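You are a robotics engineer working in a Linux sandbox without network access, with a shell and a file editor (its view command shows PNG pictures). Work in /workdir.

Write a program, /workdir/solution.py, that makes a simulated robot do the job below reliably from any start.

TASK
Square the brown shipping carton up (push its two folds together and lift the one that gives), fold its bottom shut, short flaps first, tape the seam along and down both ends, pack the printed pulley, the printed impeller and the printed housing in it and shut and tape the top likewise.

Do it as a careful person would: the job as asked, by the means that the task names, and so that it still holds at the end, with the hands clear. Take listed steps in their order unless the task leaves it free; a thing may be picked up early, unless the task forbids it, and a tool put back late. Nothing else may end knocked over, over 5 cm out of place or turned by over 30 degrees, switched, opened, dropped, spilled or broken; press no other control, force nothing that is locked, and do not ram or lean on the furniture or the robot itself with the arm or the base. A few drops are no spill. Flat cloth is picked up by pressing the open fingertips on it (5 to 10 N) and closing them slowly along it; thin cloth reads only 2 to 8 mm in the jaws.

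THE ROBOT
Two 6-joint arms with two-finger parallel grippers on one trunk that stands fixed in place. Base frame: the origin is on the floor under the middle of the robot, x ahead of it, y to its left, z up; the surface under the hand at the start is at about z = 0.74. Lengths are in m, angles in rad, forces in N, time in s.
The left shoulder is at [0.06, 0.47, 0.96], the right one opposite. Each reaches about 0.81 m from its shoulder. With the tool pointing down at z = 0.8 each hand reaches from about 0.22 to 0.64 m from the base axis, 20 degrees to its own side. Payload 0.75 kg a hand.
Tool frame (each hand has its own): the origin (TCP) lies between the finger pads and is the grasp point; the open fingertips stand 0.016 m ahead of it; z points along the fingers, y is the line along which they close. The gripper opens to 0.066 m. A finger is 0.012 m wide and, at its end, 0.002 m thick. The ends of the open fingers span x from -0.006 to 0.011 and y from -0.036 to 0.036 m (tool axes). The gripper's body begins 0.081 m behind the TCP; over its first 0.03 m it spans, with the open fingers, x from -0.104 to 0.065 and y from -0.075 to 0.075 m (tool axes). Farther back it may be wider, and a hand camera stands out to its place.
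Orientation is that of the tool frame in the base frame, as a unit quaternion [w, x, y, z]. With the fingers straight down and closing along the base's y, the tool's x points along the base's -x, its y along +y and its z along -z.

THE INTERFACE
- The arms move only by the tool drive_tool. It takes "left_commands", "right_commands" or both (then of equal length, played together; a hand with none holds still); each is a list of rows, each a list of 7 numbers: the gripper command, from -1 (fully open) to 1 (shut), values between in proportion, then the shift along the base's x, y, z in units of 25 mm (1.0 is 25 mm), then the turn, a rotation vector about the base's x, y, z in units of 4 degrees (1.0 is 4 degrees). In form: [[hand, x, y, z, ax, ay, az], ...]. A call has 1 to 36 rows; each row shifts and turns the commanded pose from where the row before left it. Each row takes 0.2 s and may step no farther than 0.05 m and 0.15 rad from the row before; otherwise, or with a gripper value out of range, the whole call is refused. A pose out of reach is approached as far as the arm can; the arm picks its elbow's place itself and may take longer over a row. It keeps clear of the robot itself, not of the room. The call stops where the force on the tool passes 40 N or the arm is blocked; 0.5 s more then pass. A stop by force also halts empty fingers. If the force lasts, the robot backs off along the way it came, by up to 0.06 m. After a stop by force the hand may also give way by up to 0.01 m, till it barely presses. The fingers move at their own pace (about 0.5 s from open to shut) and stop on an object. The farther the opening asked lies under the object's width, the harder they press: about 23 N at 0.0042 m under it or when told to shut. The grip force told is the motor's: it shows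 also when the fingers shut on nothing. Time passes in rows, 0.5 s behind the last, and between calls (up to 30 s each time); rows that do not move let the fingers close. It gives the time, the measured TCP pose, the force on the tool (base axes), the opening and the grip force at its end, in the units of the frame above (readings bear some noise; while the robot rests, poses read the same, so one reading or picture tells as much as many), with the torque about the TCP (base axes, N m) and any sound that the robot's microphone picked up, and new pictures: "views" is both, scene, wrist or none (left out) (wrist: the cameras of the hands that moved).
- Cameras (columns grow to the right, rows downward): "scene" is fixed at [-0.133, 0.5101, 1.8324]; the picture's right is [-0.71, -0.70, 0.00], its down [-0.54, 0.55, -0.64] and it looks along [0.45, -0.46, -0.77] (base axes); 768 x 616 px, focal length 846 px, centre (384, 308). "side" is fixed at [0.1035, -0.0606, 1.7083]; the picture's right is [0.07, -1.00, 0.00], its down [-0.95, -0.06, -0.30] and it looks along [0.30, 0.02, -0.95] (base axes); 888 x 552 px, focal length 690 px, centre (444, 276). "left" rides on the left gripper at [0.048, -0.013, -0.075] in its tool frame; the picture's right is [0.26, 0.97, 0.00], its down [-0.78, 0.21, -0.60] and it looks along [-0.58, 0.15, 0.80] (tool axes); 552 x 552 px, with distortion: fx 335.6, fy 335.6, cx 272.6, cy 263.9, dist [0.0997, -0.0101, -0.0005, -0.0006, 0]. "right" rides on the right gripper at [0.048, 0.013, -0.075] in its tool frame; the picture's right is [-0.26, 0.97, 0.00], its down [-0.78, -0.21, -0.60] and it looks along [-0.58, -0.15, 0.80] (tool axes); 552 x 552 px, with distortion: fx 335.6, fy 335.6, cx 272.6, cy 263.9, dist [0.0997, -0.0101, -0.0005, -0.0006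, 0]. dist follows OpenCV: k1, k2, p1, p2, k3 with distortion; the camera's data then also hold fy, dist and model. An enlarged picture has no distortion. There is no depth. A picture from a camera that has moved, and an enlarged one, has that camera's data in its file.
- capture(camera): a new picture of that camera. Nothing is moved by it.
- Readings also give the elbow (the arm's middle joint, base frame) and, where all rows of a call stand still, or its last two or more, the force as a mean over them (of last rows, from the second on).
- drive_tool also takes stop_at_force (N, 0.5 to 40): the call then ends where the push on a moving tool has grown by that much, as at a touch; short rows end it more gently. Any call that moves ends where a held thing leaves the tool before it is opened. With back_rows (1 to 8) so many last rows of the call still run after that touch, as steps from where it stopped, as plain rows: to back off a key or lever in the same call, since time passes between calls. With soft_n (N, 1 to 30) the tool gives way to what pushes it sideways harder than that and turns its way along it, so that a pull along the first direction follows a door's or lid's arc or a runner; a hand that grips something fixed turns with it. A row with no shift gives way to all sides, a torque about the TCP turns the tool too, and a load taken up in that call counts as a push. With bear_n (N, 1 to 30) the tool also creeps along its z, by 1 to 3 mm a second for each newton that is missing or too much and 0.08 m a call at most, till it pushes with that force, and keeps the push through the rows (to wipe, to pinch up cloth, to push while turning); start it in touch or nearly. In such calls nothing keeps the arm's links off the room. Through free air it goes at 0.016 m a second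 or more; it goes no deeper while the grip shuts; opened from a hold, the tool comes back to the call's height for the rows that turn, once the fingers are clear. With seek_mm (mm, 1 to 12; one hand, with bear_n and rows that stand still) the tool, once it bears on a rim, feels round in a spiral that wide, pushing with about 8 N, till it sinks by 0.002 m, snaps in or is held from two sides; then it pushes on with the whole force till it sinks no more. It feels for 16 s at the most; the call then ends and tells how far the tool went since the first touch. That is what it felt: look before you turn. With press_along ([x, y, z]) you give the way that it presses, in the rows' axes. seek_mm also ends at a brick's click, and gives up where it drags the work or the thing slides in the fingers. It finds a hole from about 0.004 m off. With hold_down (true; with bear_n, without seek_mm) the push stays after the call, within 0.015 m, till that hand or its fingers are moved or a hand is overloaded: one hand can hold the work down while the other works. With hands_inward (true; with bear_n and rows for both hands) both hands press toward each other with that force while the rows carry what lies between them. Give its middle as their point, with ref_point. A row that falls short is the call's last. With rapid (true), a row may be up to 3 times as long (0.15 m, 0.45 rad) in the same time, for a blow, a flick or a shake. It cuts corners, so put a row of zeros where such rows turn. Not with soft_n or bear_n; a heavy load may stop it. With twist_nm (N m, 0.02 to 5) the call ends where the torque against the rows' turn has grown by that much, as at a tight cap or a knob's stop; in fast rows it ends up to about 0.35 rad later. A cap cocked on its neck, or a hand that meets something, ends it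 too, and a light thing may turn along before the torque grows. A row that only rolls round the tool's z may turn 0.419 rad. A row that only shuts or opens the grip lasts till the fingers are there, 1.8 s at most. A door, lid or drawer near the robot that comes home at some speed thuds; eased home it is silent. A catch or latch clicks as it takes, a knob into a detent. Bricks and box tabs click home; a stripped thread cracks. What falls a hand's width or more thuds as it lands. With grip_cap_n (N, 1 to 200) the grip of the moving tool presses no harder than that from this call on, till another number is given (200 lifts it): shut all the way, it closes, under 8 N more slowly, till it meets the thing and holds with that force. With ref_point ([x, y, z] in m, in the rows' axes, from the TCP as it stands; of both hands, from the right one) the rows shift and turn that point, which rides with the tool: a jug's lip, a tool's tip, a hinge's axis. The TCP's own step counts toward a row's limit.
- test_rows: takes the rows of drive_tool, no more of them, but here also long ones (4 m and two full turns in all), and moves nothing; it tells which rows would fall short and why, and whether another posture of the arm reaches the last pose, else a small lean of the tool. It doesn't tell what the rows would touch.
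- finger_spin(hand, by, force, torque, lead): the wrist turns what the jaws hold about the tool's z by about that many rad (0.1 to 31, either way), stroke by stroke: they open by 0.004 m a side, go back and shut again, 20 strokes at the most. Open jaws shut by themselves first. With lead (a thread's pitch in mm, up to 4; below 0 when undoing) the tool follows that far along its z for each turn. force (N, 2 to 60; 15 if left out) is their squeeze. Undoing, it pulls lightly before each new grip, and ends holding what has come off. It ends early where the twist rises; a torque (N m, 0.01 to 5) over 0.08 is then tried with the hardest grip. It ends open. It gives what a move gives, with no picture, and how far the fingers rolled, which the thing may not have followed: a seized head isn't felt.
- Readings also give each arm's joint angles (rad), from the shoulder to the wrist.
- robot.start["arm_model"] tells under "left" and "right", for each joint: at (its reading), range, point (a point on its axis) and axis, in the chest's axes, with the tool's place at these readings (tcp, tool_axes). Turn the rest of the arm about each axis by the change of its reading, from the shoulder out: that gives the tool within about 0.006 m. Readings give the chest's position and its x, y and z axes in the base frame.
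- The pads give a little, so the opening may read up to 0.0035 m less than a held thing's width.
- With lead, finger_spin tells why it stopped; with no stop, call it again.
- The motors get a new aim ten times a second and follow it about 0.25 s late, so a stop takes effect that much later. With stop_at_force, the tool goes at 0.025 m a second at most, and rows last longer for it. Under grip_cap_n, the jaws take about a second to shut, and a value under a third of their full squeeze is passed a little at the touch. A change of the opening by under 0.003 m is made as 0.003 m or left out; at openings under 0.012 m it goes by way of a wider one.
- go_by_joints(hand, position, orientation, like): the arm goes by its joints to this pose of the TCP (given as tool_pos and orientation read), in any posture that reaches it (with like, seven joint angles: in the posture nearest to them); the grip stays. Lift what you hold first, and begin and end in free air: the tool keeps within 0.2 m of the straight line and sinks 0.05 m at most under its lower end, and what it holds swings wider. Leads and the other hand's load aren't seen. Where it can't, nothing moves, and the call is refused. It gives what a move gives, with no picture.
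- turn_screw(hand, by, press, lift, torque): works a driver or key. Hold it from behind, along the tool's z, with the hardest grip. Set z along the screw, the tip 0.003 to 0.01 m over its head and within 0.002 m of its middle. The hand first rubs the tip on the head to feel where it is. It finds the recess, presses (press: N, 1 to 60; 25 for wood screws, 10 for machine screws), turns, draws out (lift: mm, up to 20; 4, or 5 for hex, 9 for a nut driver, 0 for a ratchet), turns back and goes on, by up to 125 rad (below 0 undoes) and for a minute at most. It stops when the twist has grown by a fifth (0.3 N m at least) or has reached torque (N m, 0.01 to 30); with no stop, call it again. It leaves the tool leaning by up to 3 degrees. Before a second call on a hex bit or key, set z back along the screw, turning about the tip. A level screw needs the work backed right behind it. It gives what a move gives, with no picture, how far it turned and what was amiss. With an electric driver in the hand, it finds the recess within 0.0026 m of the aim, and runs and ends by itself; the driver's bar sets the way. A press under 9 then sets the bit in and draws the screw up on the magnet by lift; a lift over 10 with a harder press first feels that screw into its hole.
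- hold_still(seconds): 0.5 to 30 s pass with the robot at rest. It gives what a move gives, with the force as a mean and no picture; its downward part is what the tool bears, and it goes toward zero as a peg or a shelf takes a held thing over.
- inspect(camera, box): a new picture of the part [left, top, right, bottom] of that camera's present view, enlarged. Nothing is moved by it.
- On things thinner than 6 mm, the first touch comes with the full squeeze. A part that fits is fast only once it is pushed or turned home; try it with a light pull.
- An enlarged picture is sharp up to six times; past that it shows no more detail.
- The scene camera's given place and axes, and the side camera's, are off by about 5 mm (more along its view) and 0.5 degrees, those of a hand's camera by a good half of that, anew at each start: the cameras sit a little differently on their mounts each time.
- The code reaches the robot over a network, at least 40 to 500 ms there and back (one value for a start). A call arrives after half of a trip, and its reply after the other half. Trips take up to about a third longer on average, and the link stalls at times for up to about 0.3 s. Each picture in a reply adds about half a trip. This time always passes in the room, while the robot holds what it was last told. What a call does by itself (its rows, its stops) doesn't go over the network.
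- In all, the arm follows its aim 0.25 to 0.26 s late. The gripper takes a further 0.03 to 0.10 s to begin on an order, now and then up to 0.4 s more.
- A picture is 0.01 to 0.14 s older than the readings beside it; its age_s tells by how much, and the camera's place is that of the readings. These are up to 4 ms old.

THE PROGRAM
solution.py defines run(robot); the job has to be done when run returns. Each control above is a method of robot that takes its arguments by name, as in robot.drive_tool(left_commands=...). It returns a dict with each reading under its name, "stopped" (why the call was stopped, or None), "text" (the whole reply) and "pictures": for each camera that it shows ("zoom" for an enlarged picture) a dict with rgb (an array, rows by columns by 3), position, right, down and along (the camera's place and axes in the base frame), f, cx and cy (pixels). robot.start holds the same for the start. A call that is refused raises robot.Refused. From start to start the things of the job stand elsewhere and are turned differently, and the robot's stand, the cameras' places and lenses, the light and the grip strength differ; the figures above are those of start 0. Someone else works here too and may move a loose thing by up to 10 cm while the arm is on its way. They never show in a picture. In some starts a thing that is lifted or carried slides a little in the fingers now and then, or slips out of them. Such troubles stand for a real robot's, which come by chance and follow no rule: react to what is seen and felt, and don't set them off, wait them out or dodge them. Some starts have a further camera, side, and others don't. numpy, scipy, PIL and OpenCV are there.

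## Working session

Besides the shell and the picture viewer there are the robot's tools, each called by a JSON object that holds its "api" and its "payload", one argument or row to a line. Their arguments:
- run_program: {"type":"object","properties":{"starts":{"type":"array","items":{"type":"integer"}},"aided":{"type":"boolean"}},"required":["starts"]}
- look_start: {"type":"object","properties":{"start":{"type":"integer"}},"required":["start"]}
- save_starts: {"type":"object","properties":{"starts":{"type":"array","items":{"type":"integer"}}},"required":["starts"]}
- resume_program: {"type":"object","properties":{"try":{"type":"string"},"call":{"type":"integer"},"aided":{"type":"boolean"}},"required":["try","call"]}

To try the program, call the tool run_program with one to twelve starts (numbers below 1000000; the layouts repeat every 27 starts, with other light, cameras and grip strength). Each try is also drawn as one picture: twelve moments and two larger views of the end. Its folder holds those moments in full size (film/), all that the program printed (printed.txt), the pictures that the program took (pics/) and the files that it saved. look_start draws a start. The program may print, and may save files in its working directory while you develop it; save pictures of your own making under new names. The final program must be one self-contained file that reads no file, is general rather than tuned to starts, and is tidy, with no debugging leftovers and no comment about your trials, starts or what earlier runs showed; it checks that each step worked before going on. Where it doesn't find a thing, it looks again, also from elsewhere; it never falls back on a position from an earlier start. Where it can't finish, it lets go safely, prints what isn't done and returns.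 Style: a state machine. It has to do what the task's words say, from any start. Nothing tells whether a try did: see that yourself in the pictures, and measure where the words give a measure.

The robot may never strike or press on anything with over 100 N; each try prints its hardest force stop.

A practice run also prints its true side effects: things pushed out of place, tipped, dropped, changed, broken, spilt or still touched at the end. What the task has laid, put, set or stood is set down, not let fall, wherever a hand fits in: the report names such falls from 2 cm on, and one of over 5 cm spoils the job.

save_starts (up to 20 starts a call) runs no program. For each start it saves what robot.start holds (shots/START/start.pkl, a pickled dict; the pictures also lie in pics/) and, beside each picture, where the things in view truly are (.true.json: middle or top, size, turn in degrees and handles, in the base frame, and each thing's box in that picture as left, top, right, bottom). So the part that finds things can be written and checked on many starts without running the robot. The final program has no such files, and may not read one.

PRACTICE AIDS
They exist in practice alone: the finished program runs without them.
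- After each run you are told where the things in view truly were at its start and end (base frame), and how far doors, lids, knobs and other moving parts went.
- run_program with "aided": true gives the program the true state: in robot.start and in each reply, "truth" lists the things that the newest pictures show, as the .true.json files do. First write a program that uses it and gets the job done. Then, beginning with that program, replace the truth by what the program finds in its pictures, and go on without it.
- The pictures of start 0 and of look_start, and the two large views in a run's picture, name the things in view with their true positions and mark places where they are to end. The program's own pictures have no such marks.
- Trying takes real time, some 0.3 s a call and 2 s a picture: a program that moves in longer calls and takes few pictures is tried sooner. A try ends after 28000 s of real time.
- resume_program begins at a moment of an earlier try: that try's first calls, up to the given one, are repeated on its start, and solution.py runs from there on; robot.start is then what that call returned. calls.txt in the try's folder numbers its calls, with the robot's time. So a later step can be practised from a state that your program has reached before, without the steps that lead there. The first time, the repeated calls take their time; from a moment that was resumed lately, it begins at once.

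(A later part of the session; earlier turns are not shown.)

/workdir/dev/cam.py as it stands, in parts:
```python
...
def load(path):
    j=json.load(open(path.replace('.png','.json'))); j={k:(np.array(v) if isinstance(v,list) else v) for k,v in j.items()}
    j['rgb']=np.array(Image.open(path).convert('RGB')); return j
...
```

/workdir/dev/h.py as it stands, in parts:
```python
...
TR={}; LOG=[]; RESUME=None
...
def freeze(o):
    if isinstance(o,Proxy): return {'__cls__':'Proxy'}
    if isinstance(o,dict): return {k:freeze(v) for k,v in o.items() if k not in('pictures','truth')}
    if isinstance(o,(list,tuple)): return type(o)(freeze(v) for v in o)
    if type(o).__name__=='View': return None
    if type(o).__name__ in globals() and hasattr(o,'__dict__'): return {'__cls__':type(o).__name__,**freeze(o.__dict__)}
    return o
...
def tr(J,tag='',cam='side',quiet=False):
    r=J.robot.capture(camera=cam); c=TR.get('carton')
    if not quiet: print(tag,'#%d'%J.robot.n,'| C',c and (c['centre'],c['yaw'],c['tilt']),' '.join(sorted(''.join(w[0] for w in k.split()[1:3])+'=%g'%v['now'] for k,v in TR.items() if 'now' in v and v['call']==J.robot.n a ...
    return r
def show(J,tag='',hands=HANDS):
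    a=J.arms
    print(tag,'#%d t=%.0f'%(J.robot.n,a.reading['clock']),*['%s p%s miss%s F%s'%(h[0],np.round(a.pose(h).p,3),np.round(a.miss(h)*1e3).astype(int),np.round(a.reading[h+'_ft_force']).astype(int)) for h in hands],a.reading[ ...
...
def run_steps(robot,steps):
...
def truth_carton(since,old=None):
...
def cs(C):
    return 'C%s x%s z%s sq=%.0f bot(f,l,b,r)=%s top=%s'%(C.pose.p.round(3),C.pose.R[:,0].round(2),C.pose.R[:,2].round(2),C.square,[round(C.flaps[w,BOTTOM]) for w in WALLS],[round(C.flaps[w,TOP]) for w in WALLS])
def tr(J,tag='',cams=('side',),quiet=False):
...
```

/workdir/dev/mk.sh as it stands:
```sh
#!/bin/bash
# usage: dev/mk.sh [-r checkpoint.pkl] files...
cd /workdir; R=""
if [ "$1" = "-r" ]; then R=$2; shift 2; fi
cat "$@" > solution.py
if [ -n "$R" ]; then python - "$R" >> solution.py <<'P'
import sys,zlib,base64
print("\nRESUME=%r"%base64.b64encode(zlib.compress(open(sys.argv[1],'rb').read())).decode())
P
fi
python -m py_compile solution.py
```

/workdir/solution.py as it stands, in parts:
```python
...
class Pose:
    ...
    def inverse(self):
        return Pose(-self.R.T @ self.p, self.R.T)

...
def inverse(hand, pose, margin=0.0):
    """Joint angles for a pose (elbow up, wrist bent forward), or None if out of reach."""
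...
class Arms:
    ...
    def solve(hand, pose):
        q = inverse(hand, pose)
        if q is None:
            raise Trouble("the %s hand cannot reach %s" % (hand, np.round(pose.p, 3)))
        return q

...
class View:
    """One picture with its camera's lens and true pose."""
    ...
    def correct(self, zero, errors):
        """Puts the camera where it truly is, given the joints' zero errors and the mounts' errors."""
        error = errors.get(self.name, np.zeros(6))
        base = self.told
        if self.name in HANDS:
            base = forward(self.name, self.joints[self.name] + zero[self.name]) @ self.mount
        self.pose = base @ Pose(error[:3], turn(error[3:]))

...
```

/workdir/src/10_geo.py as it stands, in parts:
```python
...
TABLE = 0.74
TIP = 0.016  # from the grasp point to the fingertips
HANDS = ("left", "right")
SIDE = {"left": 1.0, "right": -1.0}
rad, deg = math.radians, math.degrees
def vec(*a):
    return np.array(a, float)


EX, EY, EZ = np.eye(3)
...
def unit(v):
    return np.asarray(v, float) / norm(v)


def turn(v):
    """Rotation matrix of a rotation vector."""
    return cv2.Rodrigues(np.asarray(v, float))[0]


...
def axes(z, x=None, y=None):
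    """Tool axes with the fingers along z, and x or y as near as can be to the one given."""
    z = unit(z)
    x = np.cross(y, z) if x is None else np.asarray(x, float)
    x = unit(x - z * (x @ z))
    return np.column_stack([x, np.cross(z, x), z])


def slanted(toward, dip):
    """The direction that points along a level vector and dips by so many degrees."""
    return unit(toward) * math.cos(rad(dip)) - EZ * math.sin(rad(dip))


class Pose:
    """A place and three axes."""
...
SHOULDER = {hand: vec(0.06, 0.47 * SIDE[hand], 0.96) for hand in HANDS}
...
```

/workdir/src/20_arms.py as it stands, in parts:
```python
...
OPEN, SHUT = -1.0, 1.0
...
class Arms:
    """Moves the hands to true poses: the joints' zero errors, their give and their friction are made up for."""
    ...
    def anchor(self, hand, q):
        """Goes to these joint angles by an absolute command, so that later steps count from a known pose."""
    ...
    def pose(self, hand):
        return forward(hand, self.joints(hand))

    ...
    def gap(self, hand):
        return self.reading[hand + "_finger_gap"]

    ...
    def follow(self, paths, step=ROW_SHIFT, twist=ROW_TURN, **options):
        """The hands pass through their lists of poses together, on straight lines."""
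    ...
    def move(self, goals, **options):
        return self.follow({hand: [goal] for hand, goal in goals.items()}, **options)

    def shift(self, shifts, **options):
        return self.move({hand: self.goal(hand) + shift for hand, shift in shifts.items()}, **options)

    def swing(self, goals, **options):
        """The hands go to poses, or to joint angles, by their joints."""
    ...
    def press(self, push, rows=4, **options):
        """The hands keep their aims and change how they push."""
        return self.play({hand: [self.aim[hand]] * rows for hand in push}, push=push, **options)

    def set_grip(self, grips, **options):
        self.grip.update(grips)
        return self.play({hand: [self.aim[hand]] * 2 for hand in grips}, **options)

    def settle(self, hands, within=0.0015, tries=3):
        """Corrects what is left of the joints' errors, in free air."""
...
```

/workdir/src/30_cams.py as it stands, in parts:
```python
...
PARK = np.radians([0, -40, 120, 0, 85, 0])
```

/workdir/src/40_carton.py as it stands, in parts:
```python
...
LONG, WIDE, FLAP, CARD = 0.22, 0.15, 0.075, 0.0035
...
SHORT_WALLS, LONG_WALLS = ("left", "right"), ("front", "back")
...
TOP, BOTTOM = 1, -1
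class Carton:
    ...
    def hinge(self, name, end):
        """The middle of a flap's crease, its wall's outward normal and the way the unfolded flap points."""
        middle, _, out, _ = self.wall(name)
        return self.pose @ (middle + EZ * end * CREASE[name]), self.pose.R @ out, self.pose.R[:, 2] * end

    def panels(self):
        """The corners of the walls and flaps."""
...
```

{"api": "resume_program", "payload": {
  "try": "016_start15",
  "call": 9,
  "aided": true
}}

```text
start 15: the program ran to its end; ended at 126 s after 72 calls; force stops 0; side effects: none; picture: runs/020_start15/film.png
truly, at the start (base frame, m): brown shipping carton middle [0.37, -0.095, 0.742], turned -90.0 degrees; printed pulley middle [0.282, 0.121, 0.755], turned -2.0 degrees; brown shipping carton inside top [0.325, -0.095, 0.818], turned -90.0 degrees; printed impeller middle [0.585, 0.117, 0.754], turned 124.0 degrees; printed housing middle [0.429, 0.256, 0.757], turned -140.0 degrees; brown shipping carton left wall middle [0.37, -0.06, 0.748], turned to 2.0 degrees (shut 90.0, open 0.0); brown shipping carton left bottom flap middle [0.285, -0.06, 0.748], turned to 0.0 degrees (shut 90.0, open 0.0); brown shipping carton front bottom flap middle [0.281, -0.095, 0.742], turned to 0.0 degrees (shut 90.0, open 0.0); brown shipping carton back wall middle [0.37, -0.245, 0.751], turned to 178.0 degrees (shut 90.0, open 0.0); brown shipping carton back bottom flap middle [0.281, -0.245, 0.751], turned to 0.0 degrees (shut 90.0, open 0.0); brown shipping carton left top flap middle [0.455, -0.06, 0.748], turned to 0.0 degrees (shut 90.0, open 0.0); brown shipping carton front top flap middle [0.459, -0.095, 0.742], turned to 0.0 degrees (shut 90.0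, open 0.0); brown shipping carton right wall middle [0.37, -0.28, 0.744], turned to 2.0 degrees (shut 90.0, open 0.0); brown shipping carton back top flap middle [0.459, -0.245, 0.751], turned to 0.0 degrees (shut 90.0, open 0.0); brown shipping carton right bottom flap middle [0.285, -0.28, 0.744], turned to -0.0 degrees (shut 90.0, open 0.0); brown shipping carton right top flap middle [0.455, -0.28, 0.744], turned to -0.0 degrees (shut 90.0, open 0.0)
truly, at the end (base frame, m): printed pulley middle [0.282, 0.136, 0.755], turned -3.0 degrees; brown shipping carton inside top [0.295, -0.05, 0.818], turned -86.0 degrees; printed impeller middle [0.585, 0.117, 0.754], turned 124.0 degrees; printed housing middle [0.429, 0.256, 0.757], turned -140.0 degrees; brown shipping carton left wall middle [0.337, -0.013, 0.748], turned to 2.0 degrees (shut 90.0, open 0.0); brown shipping carton right wall middle [0.351, -0.233, 0.744], turned to 2.0 degrees (shut 90.0, open 0.0); brown shipping carton left bottom flap middle [0.252, -0.018, 0.748], turned to 0.1 degrees (shut 90.0, open 0.0); brown shipping carton left top flap middle [0.422, -0.007, 0.748], turned to 0.1 degrees (shut 90.0, open 0.0); brown shipping carton right bottom flap middle [0.266, -0.238, 0.744], turned to 0.1 degrees (shut 90.0, open 0.0); brown shipping carton right top flap middle [0.436, -0.227, 0.745], turned to 0.3 degrees (shut 90.0, open 0.0); brown shipping carton back wall middle [0.349, -0.197, 0.751], turned to 178.0 degrees (shut 90.0, open 0.0); blue tape gun middle [0.424, -0.485, 0.769], turned 8.0 degrees; brown shipping carton back bottom flap middle [0.26, -0.203, 0.751], turned to 0.1 degrees (shut 90.0, open 0.0); brown shipping carton back top flap middle [0.437, -0.192, 0.751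], turned to 0.0 degrees (shut 90.0, open 0.0); brown shipping carton front bottom flap middle [0.25, -0.053, 0.742], turned to 0.2 degrees (shut 90.0, open 0.0); brown shipping carton front top flap middle [0.428, -0.042, 0.742], turned to 0.1 degrees (shut 90.0, open 0.0)
truly, parts that move: brown shipping carton left wall turns from 90 (shut) to 0 (open) degrees: 2 at the start, 2 to 15.4 on the way, 2 at the end; brown shipping carton left bottom flap turns from 90 (shut) to 0 (open) degrees: 0 at the start, 0 to 0.2 on the way, 0.1 at the end; brown shipping carton front bottom flap turns from 90 (shut) to 0 (open) degrees: 0 at the start, 0 to 0.3 on the way, 0.2 at the end; brown shipping carton back wall turns from 90 (shut) to 0 (open) degrees: 178 at the start, 164.6 to 178 on the way, 178 at the end; brown shipping carton back bottom flap turns from 90 (shut) to 0 (open) degrees: 0 at the start, 0 to 0.1 on the way, 0.1 at the end; brown shipping carton left top flap turns from 90 (shut) to 0 (open) degrees: 0 at the start, 0 to 0.1 on the way, 0.1 at the end; brown shipping carton front top flap turns from 90 (shut) to 0 (open) degrees: 0 at the start, 0 to 0.2 on the way, 0.1 at the end; brown shipping carton right wall turns from 90 (shut) to 0 (open) degrees: 2 at the start, 2 to 15.4 on the way, 2 at the end
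3.1), np.float64(48.9)]  #39 t=71 l p[0.33  0.041 0.77 ] miss[-54 -65  13] F[-4  6  0] r p[ 0.343 -0.235  0.805] miss[-22  55  16] F[ 5  2 -4] 
 #40 C[ 0.361 -0.131  0.746] x[-0.08  1.    0.  ] z[1.   0.08 0.  ] sq=2 bot(f,l,b,r)=[0, 0, 0, 0] top=[0, 0, 0, 0]
--- ('thin', 52) ('two', 60) 0.003 #44 C[ 0.362 -0.152  0.746] x[-0.1   0.99  0.  ] z[0.99 0.1  0.  ] sq=2 bot(f,l,b,r)=[0, 0, 0, 0] top=[0, 0, 0, 0]
over z [np.float64(11.7), np.float64(14.8)]  #48 t=83 l p[0.34  0.05  0.765] miss[ 0 -1  0] F[-5  6  6] r p[ 0.383 -0.356  0.772] miss[-1  1  0] F[ 4  1 -6] 
touch z [np.float64(-0.4), np.float64(3.1)]  #50 t=85 l p[0.344 0.046 0.753] miss[2 2 0] F[-8 14 14] r p[ 0.383 -0.35   0.76 ] miss[ 1 -1  0] F[ 0 -1  0] 
14N z [np.float64(-0.6), np.float64(4.1)]  #51 t=87 l p[0.346 0.044 0.753] miss[ 5  0 -1] F[-4 20 10] r p[ 0.383 -0.344  0.761] miss[1 5 1] F[  2 -16  -1] 
lifted #53 C[ 0.357 -0.146  0.764] x[-0.08  1.    0.  ] z[ 1.    0.08 -0.  ] sq=15 bot(f,l,b,r)=[0, 0, 0, 0] top=[0, 0, 0, 0]
--- ('thin', 52) ('thin', 52) 0.007 #57 C[ 0.344 -0.13   0.746] x[-0.06  1.    0.  ] z[1.   0.06 0.  ] sq=2 bot(f,l,b,r)=[0, 0, 0, 0] top=[0, 0, 0, 0]
over z [np.float64(11.2), np.float64(18.3)]  #59 t=98 l p[0.33  0.074 0.765] miss[-1  0 -1] F[-4  6  5] r p[ 0.358 -0.335  0.772] miss[ 1 -1 -1] F[-5 -2  5] 
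touch z [np.float64(-1.1), np.float64(5.4)]  #61 t=100 l p[0.334 0.072 0.753] miss[ 2  6 -1] F[-10  18  19] r p[ 0.359 -0.328  0.759] miss[ 2 -2 -2] F[-5 -2  2] 
14N z [np.float64(-0.7), np.float64(6.3)]  #62 t=102 l p[0.336 0.068 0.753] miss[ 4  2 -1] F[-8 26 13] r p[ 0.36  -0.321  0.76 ] miss[ 3  5 -1] F[ -1 -16   6] 
lifted #64 C[ 0.343 -0.122  0.763] x[-0.06  1.    0.  ] z[ 1.    0.06 -0.  ] sq=15 bot(f,l,b,r)=[0, 0, 0, 0] top=[0, 0, 0, 0]
--- ('two', 60) ('two', 52) 0 #68 C[ 0.344 -0.126  0.746] x[-0.06  1.    0.  ] z[1.   0.06 0.  ] sq=2 bot(f,l,b,r)=[0, 0, 0, 0] top=[0, 0, 0, 0]
over z [np.float64(10.7), np.float64(11.6)]  #73 t=115 l p[0.33  0.08  0.768] miss[-2  0 -1] F[ 1 -1 -3] r p[ 0.356 -0.334  0.768] miss[ 0 -1  0] F[ 5  0 -5] 
touch z [np.float64(1.8), np.float64(0.0)]  #75 t=118 l p[0.338 0.076 0.759] miss[5 4 2] F[-6 10  8] r p[ 0.359 -0.328  0.756] miss[ 4 -3  0] F[-5 -1  2] 
14N z [np.float64(1.6), np.float64(1.6)]  #76 t=120 l p[0.338 0.072 0.758] miss[6 0 2] F[ 0 20  8] r p[ 0.358 -0.318  0.758] miss[2 7 2] F[ -2 -15   4] 
lifted #78 C[ 0.343 -0.12   0.763] x[-0.07  1.    0.  ] z[ 1.    0.07 -0.  ] sq=15 bot(f,l,b,r)=[0, 0, 0, 0] top=[0, 0, 0, 0]
```

```bash
cd /workdir; sed 's/np.float64//g; s/bot(f.*//' runs/020_start15/printed.txt | head -36
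```

```text
start #12 C[ 0.37  -0.17   0.748] x[-0.    1.    0.02] z[1. 0. 0.] sq=2 
over #13 t=39 r p[ 0.37  -0.169  0.805] miss[ 2 -1  0] F[-5 -6  3] 
settled #16 t=41 r p[ 0.365 -0.167  0.805] miss[-3  2  1] F[ 0  2 -4] 
down #17 t=43 r p[ 0.366 -0.167  0.766] miss[-2  2  1] F[-1 -2  6] 
pressed #18 t=44 r p[ 0.366 -0.167  0.766] miss[-2  2  1] F[ 2  3 15] 
dragged #19 t=46 r p[ 0.375 -0.086  0.766] miss[ 7 -7  1] F[ -4 -12  18] 
lifted #21 C[ 0.375 -0.092  0.746] x[0.05 1.   0.  ] z[ 1.   -0.05  0.  ] sq=2 
--- ('two', 60) ('two', 60) 0.003 #24 not seen
over z [(11.5), (15.5)]  #29 t=60 l p[0.385 0.113 0.768] miss[ 0 -1 -1] F[-6  5  2] r p[ 0.363 -0.298  0.772] miss[-1  0  0] F[4 2 1] 
touch z [(1.4), (3.2)]  #31 t=63 l p[0.389 0.111 0.758] miss[4 5 1] F[-11  14  14] r p[ 0.367 -0.292  0.76 ] miss[ 2 -2  0] F[-5 -2  4] 
14N z [(2.0), (4.9)]  #32 t=64 l p[0.389 0.105 0.759] miss[ 5 -1  2] F[-3 22  9] r p[ 0.365 -0.283  0.762] miss[0 7 2] F[ -3 -15   5] 
lifted #34 C[ 0.365 -0.116  0.746] x[-0.03  1.    0.  ] z[1.   0.03 0.  ] sq=2 
20N z [(8.1), (42.9)]  #35 t=68 l p[0.356 0.066 0.765] miss[-28 -40   8] F[-4  4  3] r p[ 0.352 -0.256  0.8  ] miss[-12  34  10] F[ 1 -1 -5] 
 #36 C[ 0.363 -0.122  0.746] x[-0.05  1.    0.  ] z[1.   0.05 0.  ] sq=2 
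26N z [(10.7), (45.2)]  #37 t=70 l p[0.343 0.053 0.767] miss[-41 -53  11] F[-4  6  2] r p[ 0.347 -0.246  0.802] miss[-18  44  12] F[ 2  0 -6] 
 #38 C[ 0.361 -0.131  0.746] x[-0.08  1.    0.  ] z[1.   0.08 0.  ] sq=2 
32N z [(13.1), (48.9)]  #39 t=71 l p[0.33  0.041 0.77 ] miss[-54 -65  13] F[-4  6  0] r p[ 0.343 -0.235  0.805] miss[-22  55  16] F[ 5  2 -4] 
 #40 C[ 0.361 -0.131  0.746] x[-0.08  1.    0.  ] z[1.   0.08 0.  ] sq=2 
--- ('thin', 52) ('two', 60) 0.003 #44 C[ 0.362 -0.152  0.746] x[-0.1   0.99  0.  ] z[0.99 0.1  0.  ] sq=2 
over z [(11.7), (14.8)]  #48 t=83 l p[0.34  0.05  0.765] miss[ 0 -1  0] F[-5  6  6] r p[ 0.383 -0.356  0.772] miss[-1  1  0] F[ 4  1 -6] 
touch z [(-0.4), (3.1)]  #50 t=85 l p[0.344 0.046 0.753] miss[2 2 0] F[-8 14 14] r p[ 0.383 -0.35   0.76 ] miss[ 1 -1  0] F[ 0 -1  0] 
14N z [(-0.6), (4.1)]  #51 t=87 l p[0.346 0.044 0.753] miss[ 5  0 -1] F[-4 20 10] r p[ 0.383 -0.344  0.761] miss[1 5 1] F[  2 -16  -1] 
lifted #53 C[ 0.357 -0.146  0.764] x[-0.08  1.    0.  ] z[ 1.    0.08 -0.  ] sq=15 
--- ('thin', 52) ('thin', 52) 0.007 #57 C[ 0.344 -0.13   0.746] x[-0.06  1.    0.  ] z[1.   0.06 0.  ] sq=2 
over z [(11.2), (18.3)]  #59 t=98 l p[0.33  0.074 0.765] miss[-1  0 -1] F[-4  6  5] r p[ 0.358 -0.335  0.772] miss[ 1 -1 -1] F[-5 -2  5] 
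touch z [(-1.1), (5.4)]  #61 t=100 l p[0.334 0.072 0.753] miss[ 2  6 -1] F[-10  18  19] r p[ 0.359 -0.328  0.759] miss[ 2 -2 -2] F[-5 -2  2] 
14N z [(-0.7), (6.3)]  #62 t=102 l p[0.336 0.068 0.753] miss[ 4  2 -1] F[-8 26 13] r p[ 0.36  -0.321  0.76 ] miss[ 3  5 -1] F[ -1 -16   6] 
lifted #64 C[ 0.343 -0.122  0.763] x[-0.06  1.    0.  ] z[ 1.    0.06 -0.  ] sq=15 
--- ('two', 60) ('two', 52) 0 #68 C[ 0.344 -0.126  0.746] x[-0.06  1.    0.  ] z[1.   0.06 0.  ] sq=2 
over z [(10.7), (11.6)]  #73 t=115 l p[0.33  0.08  0.768] miss[-2  0 -1] F[ 1 -1 -3] r p[ 0.356 -0.334  0.768] miss[ 0 -1  0] F[ 5  0 -5] 
touch z [(1.8), (0.0)]  #75 t=118 l p[0.338 0.076 0.759] miss[5 4 2] F[-6 10  8] r p[ 0.359 -0.328  0.756] miss[ 4 -3  0] F[-5 -1  2] 
14N z [(1.6), (1.6)]  #76 t=120 l p[0.338 0.072 0.758] miss[6 0 2] F[ 0 20  8] r p[ 0.358 -0.318  0.758] miss[2 7 2] F[ -2 -15   4] 
lifted #78 C[ 0.343 -0.12   0.763] x[-0.07  1.    0.  ] z[ 1.    0.07 -0.  ] sq=15 
```

```bash
cd /workdir
python - <<'E'
import json,glob,numpy as np
from PIL import Image
out=[]
for name in('printed pulley','printed impeller','printed housing'):
    c=[]
    for f in glob.glob('shots/*/pics/*.true.json'):
        for t in json.load(open(f))['things']:
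            if t['name']==name and 'box' in t:
                b=t['box']
                if min(b)>5 and b[2]<545 and b[3]<545: c.append(((b[2]-b[0])*(b[3]-b[1]),f,b))
    c.sort(reverse=True); row=[]
    for a,f,b in c[:6]:
        cx,cy=(b[0]+b[2])//2,(b[1]+b[3])//2; r=int(max(b[2]-b[0],b[3]-b[1])*.6)
        row.append(np.array(Image.open(f.replace('.true.json','.png')).convert('RGB').crop((cx-r,cy-r,cx+r,cy+r)).resize((240,240),Image.LANCZOS)))
    out.append(np.hstack(row))
Image.fromarray(np.vstack(out)).save('pics/m.png')
E
```

```text
(no output)
```

View /workdir/pics/m.png

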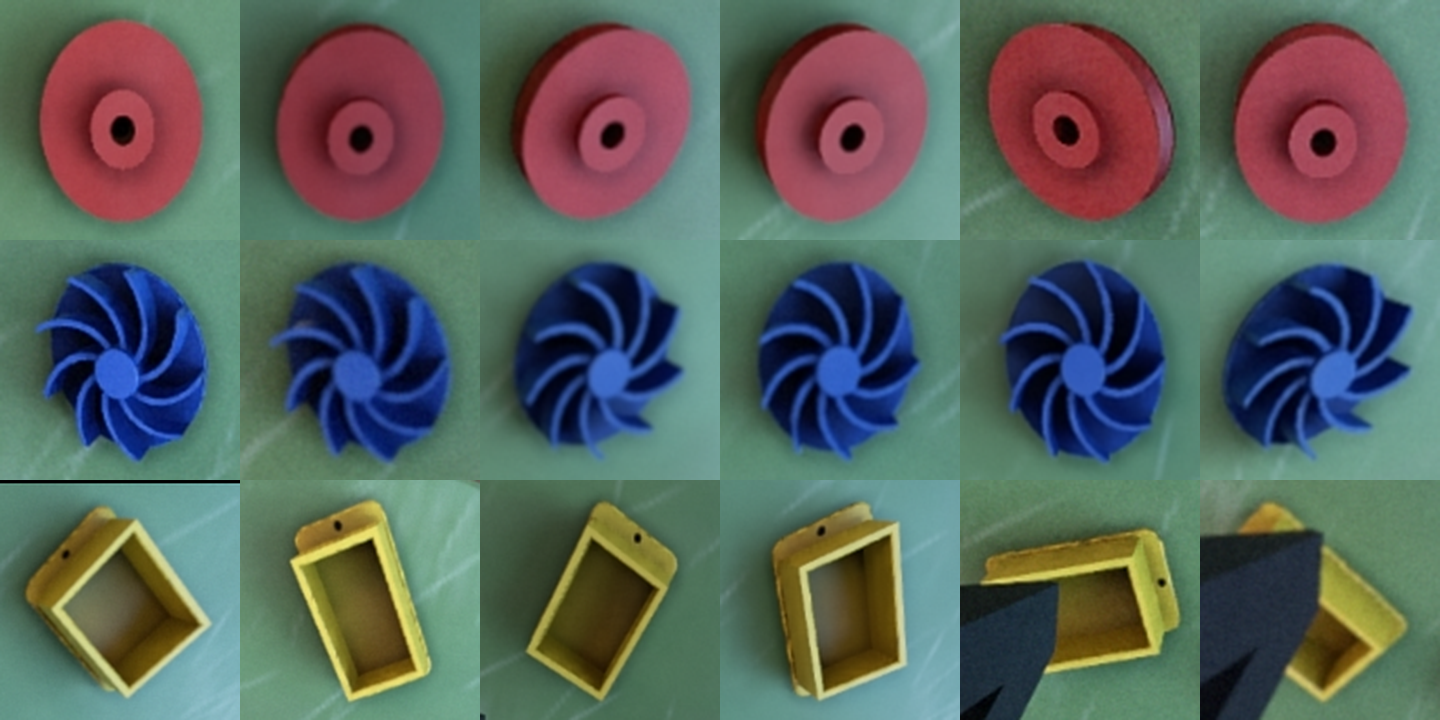

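```bash
cd /workdir; cat > dev/e10.py <<'E'
def flat(J):
    c=J.C.panels()['front'].mean(0); return vec(*c[:2],TABLE),unit(J.C.pose.R[:,0]*vec(1,1,0))
def tipat(R,p,corner=vec(0,0,0)): return Pose(p-R@(corner+EZ*TIP),R)
NONE={h:np.zeros(3) for h in HANDS}
def park(J,hands=HANDS):
    A=J.arms; A.swing({h:PARK for h in hands})
    for h in hands:
        if not A.anchored[h]: A.anchor(h,PARK)
def clear(J):
    A=J.arms; park(J); tr(J,'start',('side','scene'))
    for name,to in(('printed pulley',vec(.31,.42,0)),):
        p=vec(*TR[name]['centre'][:2],TABLE+.022); R=axes(slanted(unit((p-SHOULDER['left'])*vec(1,1,0)),75),x=-EZ); P=Pose(p,R)
        A.swing({'left':P+EZ*.08}); A.move({'left':P+EZ*.035}); A.settle(['left']); A.move({'left':P},step=.015); show(J,'at',['left'])
        A.set_grip({'left':SHUT}); print('gap',A.gap('left')); A.shift({'left':EZ*.1}); Q=Pose(to+EZ*p[2],axes(slanted(EX,75),x=-EZ))
        A.swing({'left':Q+EZ*.1}); A.move({'left':Q+EZ*.002},step=.025); A.set_grip({'left':OPEN}); A.shift({'left':EZ*.1})
    park(J,['left'])
def drag(J):
    A=J.arms; c,a=flat(J)
    R=axes(slanted(vec(.5,1,0),75),y=vec(1,-.5,0))
    p=c-a*.07+EZ*.009
    A.swing({'right':tipat(R,p+EZ*.04)}); A.move({'right':tipat(R,p)},step=.01); A.press({'right':-EZ*10})
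    A.move({'right':tipat(R,vec(.385,-.035,p[2]))},step=.015); A.press(NONE)
    A.shift({'right':vec(0,0,.06)},step=.02); park(J,['right'])
def stage1(J):
    A=J.arms; tr(J,'flat',('side','scene')); c,a=flat(J)
    def at(th,d=0,z=0):
        dl=np.interp(th,[15,60],[60,42]); dr=np.interp(th,[15,85],[54,40])
        RL=axes(slanted(-a,dl),x=-EZ); RR=axes(slanted(a,dr),x=-EZ)
        l=c+a*(.113+d)+EZ*(.012*math.cos(rad(dl))+z)
        r=c-a*(.11+.153*math.cos(rad(th))+d)+EZ*(.0035+.153*math.sin(rad(th))-.001+z)
        return {'left':tipat(RL,l,vec(-.006,0,0)),'right':tipat(RR,r,vec(-.006,0,0))}
    def sq(f,th): 
        return {'left':-a*f-EZ*4,'right':a*f-EZ*f*.15*math.sin(rad(th))/(.22+.15*math.cos(rad(th)))}
    A.grip.update(left=OPEN,right=OPEN)
    A.swing(at(2,.01,.08)); A.move(at(2,.01,.012),step=.025); A.settle(HANDS)
    A.move(at(2,.01),step=.004); A.move(at(2),step=.004,push={'left':-EZ*3}); A.press(sq(15,0)); show(J,'15N')
    A.move(at(14),step=.006); show(J,'14'); tr(J)
    for th,f in((30,9),(50,8),(70,8),(85,8)):
        ts=np.arange(th-20,th+1,4)[1:]; ts=ts[ts>14]
        A.follow({h:[at(t)[h] for t in ts] for h in HANDS},push=sq(f,th)); show(J,str(th)); tr(J)
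    ts=np.arange(80,29,-5)
    A.follow({h:[at(t)[h] for t in ts] for h in HANDS},push=sq(4,30)); tr(J,'back')
    A.press(NONE); A.shift({'left':a*.03+EZ*.02,'right':-a*.04}); A.shift({h:EZ*.1 for h in HANDS}); tr(J,'free',('side','scene'))
def stage2(J):
    A=J.arms; c,a=flat(J); th0=J.C.square
    RL=axes(slanted(-a,42),x=-EZ); L=tipat(RL,c+a*.114+EZ*.0095,vec(-.006,0,0))
    def at(th,back=0,up=0):
        dip=np.interp(th,[30,80],[55,74]); R=axes(slanted(a,dip),x=-EX); s=np.sign(R[2,1])
        corner=c-a*(.11+.15*math.cos(rad(th))+.003)+EZ*(.007+.15*math.sin(rad(th)))
        inset=.066/math.sin(rad(dip)) if th<=dip else .066*(math.sin(rad(dip))+math.cos(rad(dip))/math.tan(rad(th)))
        return tipat(R,corner+a*(inset-back)+EZ*up,vec(0,.033*s,0))
    A.swing({'left':L+a*.015+EZ*.06,'right':at(th0,.03,.06)}); A.move({'left':L+a*.015+EZ*.003,'right':at(th0,.03,.004)},step=.02)
    A.move({'left':L,'right':at(th0)},step=.008); show(J,'at'); tr(J)
    A.follow({'right':[at(t) for t in np.arange(th0,81,4)],'left':[L]},push={'right':a*3-EZ*3,'left':-EZ*3}); show(J,'80'); tr(J)
    A.press({'right':a*2-EZ*8,'left':EZ*0}); A.shift({'left':a*.13+EZ*.08}); tr(J,'left away')
    A.follow({'right':[at(t) for t in np.arange(84,137,4)]},push={'right':-EZ*6}); show(J,'135'); tr(J)
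    A.press({'right':EZ*0})
    A.follow({'right':[at(t,0,.002) for t in np.arange(131,89,-4)]}); show(J,'90'); tr(J)
    A.shift({'right':EZ*.06-a*.03},step=.015); park(J); tr(J,'free',('side','scene'))
def stand(J):
    A=J.arms; C=J.C; a=unit(C.pose.R[:,0]*vec(1,1,0)); m=C.pose.p+EZ*.005
    def at(F,d,dip=0): return {h:F@tipat(axes(slanted(-SIDE[h]*EY,dip),x=-EZ),SIDE[h]*EY*(.1135+d)) for h in HANDS}
    F=Pose(m,np.column_stack([np.cross(a,EZ),a,EZ]))
    A.swing(at(F+EZ*.1,.03,10)); A.move(at(F,.02,10)); A.move(at(F,0,10),step=.008); A.press({h:-SIDE[h]*a*9 for h in HANDS}); show(J,'clamped'); tr(J)
    G=Pose(vec(.385,0,TABLE+.175),np.eye(3)); H=Pose(G.p,turn(EY*math.pi/2))
    A.move(at(F+EZ*.05,0,5),step=.02); A.move(at(G,0),step=.02,push={h:-SIDE[h]*EY*9 for h in HANDS}); A.move(at(H,0),twist=.1); show(J,'rolled'); tr(J)
    H=Pose(vec(.385,0,TABLE+.1265),H.R); A.move(at(H,0),step=.012); show(J,'down'); A.press(NONE); A.move(at(H,.03),step=.015); A.move(at(H+EZ*.12,.05)); park(J); tr(J,'stands',('side','scene'))
def short(J):
    A=J.arms; C=J.C; A.grip.update(left=SHUT,right=SHUT)
    def at(ph,r=.03,gap=0):
        out={}
        for h,w in zip(HANDS,sorted(SHORT_WALLS,key=lambda w:-C.hinge(w,BOTTOM)[0][1])):
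            p,o,u=C.hinge(w,BOTTOM); o=unit(o*vec(1,1,0)); d=EZ*math.cos(rad(ph))-o*math.sin(rad(ph)); n=o*math.cos(rad(ph))+EZ*math.sin(rad(ph))
            R=axes(slanted(-o,np.interp(ph,[60,130],[50,62])),x=-EZ); out[h]=tipat(R,p+d*r+n*(CARD/2+gap),vec(-.006*np.sign(R[:,0]@n),0,0))
        return out
    A.swing(at(0,.06,.05)); A.move(at(0,.035,.012)); A.settle(HANDS); last=0
    for ph in(45,90,115,135,150):
        ts=np.arange(last,ph+1,5); A.follow({h:[at(t)[h] for t in ts] for h in HANDS}); show(J,str(ph)); tr(J); last=ph
    A.follow({h:[at(t,gap=.002)[h] for t in np.arange(ph,59,-10)] for h in HANDS}); A.move(at(45,.05,.06)); tr(J,'free',('side','scene')); park(J)
def run(robot): run_steps(robot,[calibrate,clear,drag,stage1,stage2,stand,short])
E
dev/mk.sh -r runs/016_start15/ck_009_calibrate.pkl src/*.py dev/h.py dev/e10.py
cat > dev/p.sh <<'E'
#!/bin/bash
# print the newest run's output compactly
d=$(ls -d /workdir/runs/* | tail -1); [ -n "$3" ] && d=$(ls -d /workdir/runs/$3*); echo $d $(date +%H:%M) $(cd $d; ls ck_* 2>/dev/null)
sed 's/np.float64//g; s/ top=\[0, 0, 0, 0\]//; s/bot(f,l,b,r)=\[0, 0, 0, 0\]//; s/(f,l,b,r)//; s/  */ /g; s/\[ /[/g; s/ \]/]/g; s/0\././g' $d/printed.txt | sed -n "${1:-1},${2:-60}p"
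E
chmod +x dev/p.sh
```

```text
(no output)
```

{"api": "resume_program", "payload": {
  "try": "016_start15",
  "call": 9,
  "aided": true
}}

```text
start 15: the program ran to its end; ended at 187 s after 113 calls; force stops 7, the hardest at 55 N; side effects: none; picture: runs/021_start15/film.png
truly, at the start (base frame, m): brown shipping carton middle [0.37, -0.095, 0.742], turned -90.0 degrees; printed pulley middle [0.282, 0.121, 0.755], turned -2.0 degrees; brown shipping carton inside top [0.325, -0.095, 0.818], turned -90.0 degrees; printed impeller middle [0.585, 0.117, 0.754], turned 124.0 degrees; printed housing middle [0.429, 0.256, 0.757], turned -140.0 degrees; brown shipping carton left wall middle [0.37, -0.06, 0.748], turned to 2.0 degrees (shut 90.0, open 0.0); brown shipping carton left bottom flap middle [0.285, -0.06, 0.748], turned to 0.0 degrees (shut 90.0, open 0.0); brown shipping carton front bottom flap middle [0.281, -0.095, 0.742], turned to 0.0 degrees (shut 90.0, open 0.0); brown shipping carton back wall middle [0.37, -0.245, 0.751], turned to 178.0 degrees (shut 90.0, open 0.0); brown shipping carton back bottom flap middle [0.281, -0.245, 0.751], turned to 0.0 degrees (shut 90.0, open 0.0); brown shipping carton left top flap middle [0.455, -0.06, 0.748], turned to 0.0 degrees (shut 90.0, open 0.0); brown shipping carton front top flap middle [0.459, -0.095, 0.742], turned to 0.0 degrees (shut 90.0, open 0.0); brown shipping carton right wall middle [0.37, -0.28, 0.744], turned to 2.0 degrees (shut 90.0, open 0.0); brown shipping carton back top flap middle [0.459, -0.245, 0.751], turned to 0.0 degrees (shut 90.0, open 0.0); brown shipping carton right bottom flap middle [0.285, -0.28, 0.744], turned to -0.0 degrees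 (shut 90.0, open 0.0); brown shipping carton right top flap middle [0.455, -0.28, 0.744], turned to -0.0 degrees (shut 90.0, open 0.0)
truly, at the end (base frame, m): printed pulley middle [0.307, 0.424, 0.755], turned 56.0 degrees; brown shipping carton inside top [0.335, 0.04, 0.818], turned -93.0 degrees; printed impeller middle [0.585, 0.117, 0.754], turned 124.0 degrees; printed housing middle [0.429, 0.256, 0.757], turned -140.0 degrees; thumb nut middle [0.424, 0.587, 0.834], turned -90.0 degrees; extruder cover middle [0.44, 0.63, 0.831], turned -90.0 degrees; idler lever middle [0.422, 0.628, 0.811], turned -90.0 degrees; blue tape gun middle [0.425, -0.487, 0.769], turned 6.0 degrees; red scrap tray middle [0.49, 0.38, 0.754], turned -90.0 degrees
truly, parts that move: brown shipping carton left wall turns from 90 (shut) to 0 (open) degrees: 2 at the start, 2 to 2 on the way, 2 at the end; brown shipping carton left bottom flap turns from 90 (shut) to 0 (open) degrees: 0 at the start, 0 to 0.4 on the way, -0 at the end; brown shipping carton front bottom flap turns from 90 (shut) to 0 (open) degrees: 0 at the start, 0 to 0.2 on the way, 0.2 at the end; brown shipping carton back wall turns from 90 (shut) to 0 (open) degrees: 178 at the start, 178 to 178 on the way, 178 at the end; brown shipping carton back bottom flap turns from 90 (shut) to 0 (open) degrees: 0 at the start, 0 to 0.1 on the way, 0.1 at the end; brown shipping carton left top flap turns from 90 (shut) to 0 (open) degrees: 0 at the start, 0 to 0 on the way, 0 at the end; brown shipping carton front top flap turns from 90 (shut) to 0 (open) degrees: 0 at the start, 0 to 0.2 on the way, 0.1 at the end; brown shipping carton right wall turns from 90 (shut) to 0 (open) degrees: 2 at the start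, 2 to 2 on the way, 2 at the end
[0, 0, 0, 0] top=[0, 0, 0, 0]
90 #73 t=121 l p[0.404 0.283 0.86 ] miss[ 4 -1 14] F[ 5 -1 -5] r p[ 0.381 -0.063  0.907] miss[2 3 1] F[ 8 10 -2] 
 #74 C[ 0.378 -0.037  0.746] x[0.05 1.   0.  ] z[ 1.   -0.05 -0.  ] sq=2 bot(f,l,b,r)=[0, 0, 0, 0] top=[0, 0, 0, 0]
free #81 not seen
clamped #85 t=138 l p[0.385 0.099 0.795] miss[-12 -13   1] F[ 1  0 -7] r p[ 0.37  -0.179  0.791] miss[-8 10  1] F[-2 -1 -4] 
 #86 C[ 0.378 -0.037  0.746] x[0.05 1.   0.  ] z[ 1.   -0.05 -0.  ] sq=2 bot(f,l,b,r)=[0, 0, 0, 0] top=[0, 0, 0, 0]
rolled #89 t=145 l p[0.372 0.116 0.922] miss[-13 -14   7] F[ 5 -3 -8] r p[ 0.376 -0.114  0.921] miss[-9 15  6] F[ 4  1 -7] 
 #90 C[ 0.378 -0.037  0.746] x[0.05 1.   0.  ] z[ 1.   -0.05 -0.  ] sq=2 bot(f,l,b,r)=[0, 0, 0, 0] top=[0, 0, 0, 0]
down #91 t=147 l p[0.374 0.115 0.873] miss[-11 -14   7] F[-6  3  6] r p[ 0.375 -0.115  0.871] miss[-10  14   5] F[-4 -4  5] 
stands #100 not seen
45 #106 t=168 l p[0.343 0.072 0.782] miss[7 2 3] F[-5  6  5] r p[ 0.329 -0.139  0.776] miss[3 0 1] F[-4 -6  2] 
 #107 C[ 0.378 -0.037  0.746] x[0.05 1.   0.  ] z[ 1.   -0.05 -0.  ] sq=2 bot(f,l,b,r)=[0, 0, 0, 0] top=[0, 0, 0, 0]
90 #108 t=170 l p[0.34 0.05 0.77] miss[5 0 3] F[-6 10  8] r p[ 0.331 -0.119  0.768] miss[4 0 5] F[ -8 -12  14] 
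 #109 C[ 0.379 -0.036  0.747] x[0.05 1.   0.01] z[ 1.   -0.05 -0.  ] sq=2 bot(f,l,b,r)=[0, 0, 0, 0] top=[0, 0, 0, 0]
115 #110 t=173 l p[0.342 0.049 0.768] miss[0 0 0] F[-1  1  3] r p[ 0.334 -0.114  0.769] miss[0 0 0] F[ 0 -2  1] stopped in row 6 (right hand): the force on the tool passed its limit at 40 N (the readings are from after the stop); the commanded pose is now the measured one
 #111 C[ 0.38  -0.036  0.746] x[0.04 1.   0.  ] z[ 1.   -0.04  0.  ] sq=2 bot(f,l,b,r)=[0, 0, 0, 0] top=[0, 0, 0, 0]
135 #112 t=175 l p[0.342 0.047 0.768] miss[0 0 0] F[-3  4  3] r p[ 0.336 -0.112  0.769] miss[0 0 0] F[0 1 3] stopped in row 5 (right hand): the force on the tool passed its limit at 42 N (the readings are from after the stop); the commanded pose is now the measured one
 #113 C[ 0.38  -0.036  0.746] x[0.04 1.   0.  ] z[ 1.   -0.04  0.  ] sq=2 bot(f,l,b,r)=[0, 0, 0, 0] top=[0, 0, 0, 0]
150 #114 t=177 l p[0.343 0.047 0.768] miss[  7 -15  28] F[-1  2 25] r p[ 0.336 -0.112  0.768] miss[10 17 31] F[-6 -7 35] 
 #115 C[ 0.38  -0.036  0.746] x[0.04 1.   0.  ] z[ 1.   -0.04  0.  ] sq=2 bot(f,l,b,r)=[0, 0, 0, 0] top=[0, 0, 0, 0]
free #119 C[ 0.375 -0.037  0.746] x[0.06 1.   0.  ] z[ 1.   -0.06  0.  ] sq=2 bot(f,l,b,r)=[0, 0, 0, 0] top=[0, 0, 0, 0]
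```

```bash
cd /workdir; dev/p.sh 1 32
```

```text
/workdir/runs/021_start15 16:34 ck_025_clear.pkl ck_032_drag.pkl ck_060_stage1.pkl ck_081_stage2.pkl ck_100_stand.pkl ck_122_short.pkl
start #14 C[.37 -.17 .748] x[-. 1. .02] z[1. . .] sq=2 
at #18 t=42 l p[.283 .122 .761] miss[1 1 -1] F[0 -2 3] 
gap .0497
flat #35 not seen
15N #43 t=83 l p[.358 .006 .768] miss[-12 -25 11] F[-3 8 8] r p[.363 -.346 .761] miss[-7 27 4] F[1 -1 3] 
14 #44 t=85 l p[.358 .006 .768] miss[-12 -25 11] F[-2 7 8] r p[.361 -.341 .794] miss[-9 27 5] F[5 -1 -7] 
 #45 C[.381 -.078 .746] x[.02 1. .] z[1. -.02 -.] sq=2 
30 #46 t=87 l p[.357 .008 .769] miss[-13 -24 12] F[6 -11 5] r p[.363 -.336 .83] miss[-7 16 2] F[-1 0 -6] 
 #47 C[.38 -.077 .746] x[.03 1. .] z[1. -.03 -.] sq=2 
50 #48 t=89 l p[.357 .012 .768] miss[-13 -21 13] F[1 -3 12] r p[.367 -.306 .87] miss[-3 12 2] F[-1 -2 -6] 
 #49 C[.379 -.076 .746] x[.03 1. .] z[1. -.03 -.] sq=2 
70 #50 t=91 l p[.358 .015 .768] miss[-12 -19 12] F[2 -2 11] r p[.365 -.262 .893] miss[-5 11 0] F[-1 -1 -5] 
 #51 C[.379 -.076 .746] x[.03 1. .] z[1. -.03 -.] sq=2 
85 #52 t=93 l p[.358 .015 .768] miss[-12 -19 12] F[2 -3 11] r p[.363 -.224 .896] miss[-7 11 -4] F[-7 -4 1] 
 #53 C[.379 -.076 .746] x[.03 1. .] z[1. -.03 -.] sq=2 
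back #55 C[.379 -.075 .746] x[.03 1. .] z[1. -.03 -.] sq=2 
free #60 C[.377 -.058 .746] x[.06 1. .] z[1. -.06 -.] sq=2 
at #63 t=106 l p[.392 .156 .775] miss[0 0 0] F[3 -3 -2] r p[.371 -.232 .772] miss[0 0 0] F[-9 -10 14] stopped in row 3 (right hand): the force on the tool passed its limit at 46 N (the readings are from after the stop); the commanded pose is now the measured one
 #64 C[.377 -.058 .746] x[.06 1. .] z[1. -.06 -.] sq=2 
80 #65 t=108 l p[.392 .154 .766] miss[0 0 0] F[6 -5 -7] r p[.372 -.232 .772] miss[0 0 0] F[-2 -3 5] stopped in row 2 (right hand): the force on the tool passed its limit at 47 N (the readings are from after the stop); the commanded pose is now the measured one
 #66 C[.377 -.058 .746] x[.06 1. .] z[1. -.06 -.] sq=2 
left away #69 C[.377 -.058 .746] x[.06 1. .] z[1. -.06 -.] sq=2 
135 #70 t=116 l p[.404 .283 .86] miss[5 -2 14] F[6 -1 -5] r p[.387 .018 .852] miss[4 -3 -6] F[-8 -12 1] 
 #71 C[.378 -.037 .746] x[.05 1. .] z[1. -.05 -.] sq=2 
90 #73 t=121 l p[.404 .283 .86] miss[4 -1 14] F[5 -1 -5] r p[.381 -.063 .907] miss[2 3 1] F[8 10 -2] 
 #74 C[.378 -.037 .746] x[.05 1. .] z[1. -.05 -.] sq=2 
free #81 not seen
clamped #85 t=138 l p[.385 .099 .795] miss[-12 -13 1] F[1 0 -7] r p[.37 -.179 .791] miss[-8 10 1] F[-2 -1 -4] 
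 #86 C[.378 -.037 .746] x[.05 1. .] z[1. -.05 -.] sq=2 
rolled #89 t=145 l p[.372 .116 .922] miss[-13 -14 7] F[5 -3 -8] r p[.376 -.114 .921] miss[-9 15 6] F[4 1 -7] 
 #90 C[.378 -.037 .746] x[.05 1. .] z[1. -.05 -.] sq=2 
down #91 t=147 l p[.374 .115 .873] miss[-11 -14 7] F[-6 3 6] r p[.375 -.115 .871] miss[-10 14 5] F[-4 -4 5] 
```

```bash
cd /workdir
cat >> dev/h.py <<'E'
LOOKAT={h:Pose(vec(.34,.30*SIDE[h],1.03),axes(slanted(-SIDE[h]*EY,80),x=-EZ)) for h in HANDS}
def park(J,hands=HANDS):
    A=J.arms; A.swing({h:LOOKAT[h] for h in hands})
    for h in hands:
        if not A.anchored[h]: A.anchor(h,A.solve(h,LOOKAT[h]))
def look(J,tag,cams=('side','scene','left','right')):
    park(J); n=J.robot.n+1; V=[]
    for c in cams:
        v=View(c,J.robot.capture(camera=c)['pictures'][c],J.arms); v.correct(J.arms.zero,J.errors); V.append({k:(x.__dict__ if isinstance(x,Pose) else x) for k,x in v.__dict__.items()})
    C=truth_carton(n,getattr(J,'C',None)); assert C,'not seen'
    J.C=C; print(tag,'#%d'%J.robot.n,cs(C))
    pickle.dump((tag,V,freeze(C),dict(TR),freeze({h:J.arms.pose(h) for h in HANDS})),open('look_%03d.pkl'%J.robot.n,'wb'))
    return C
E
python - <<'E'
import re
s=open('/workdir/dev/e10.py').read()
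s=re.sub(r"def park.*?\(h,PARK\)\n","",s,flags=re.S)
s=re.sub(r"tr\(J,('\w+'),\('side','scene'\)\)",r"look(J,\1)",s)
s=s.replace("park(J); look(","look(").replace("; park(J)\ndef run","\ndef run").replace("park(J,['right'])","pass").replace("park(J,['left'])","pass")
s=s.replace("show(J,'14'); tr(J)","show(J,'14'); assert tr(J).square>8").replace("look(J,'free')\ndef stand","assert look(J,'free').square>70\ndef stand").replace("show(J,'80'); tr(J)","show(J,'80'); assert tr(J).square>50").replace("look(J,'stands')","assert look(J,'stands').pose.R[2,2]<-.9")
s=s.replace("show(J,str(ph)); tr(J); last=ph","show(J,str(ph)); tr(J); last=ph\n        if J.C.pose.R[2,2]>-.95 or A.reading['stopped']: break")
open('/workdir/dev/e10.py','w').write(s)
E
dev/mk.sh -r runs/016_start15/ck_009_calibrate.pkl src/*.py dev/h.py dev/e10.py; python - <<'E'
exec(open('/workdir/solution.py').read())
for h in HANDS: print(np.degrees(inverse(h,LOOKAT[h])))
E
```

```text
[ 25.7856  -8.787  106.1955   9.1863  78.3524 -65.7393]
[ 25.7856  -8.787  106.1955   9.1863  78.3524 -65.7393]
```

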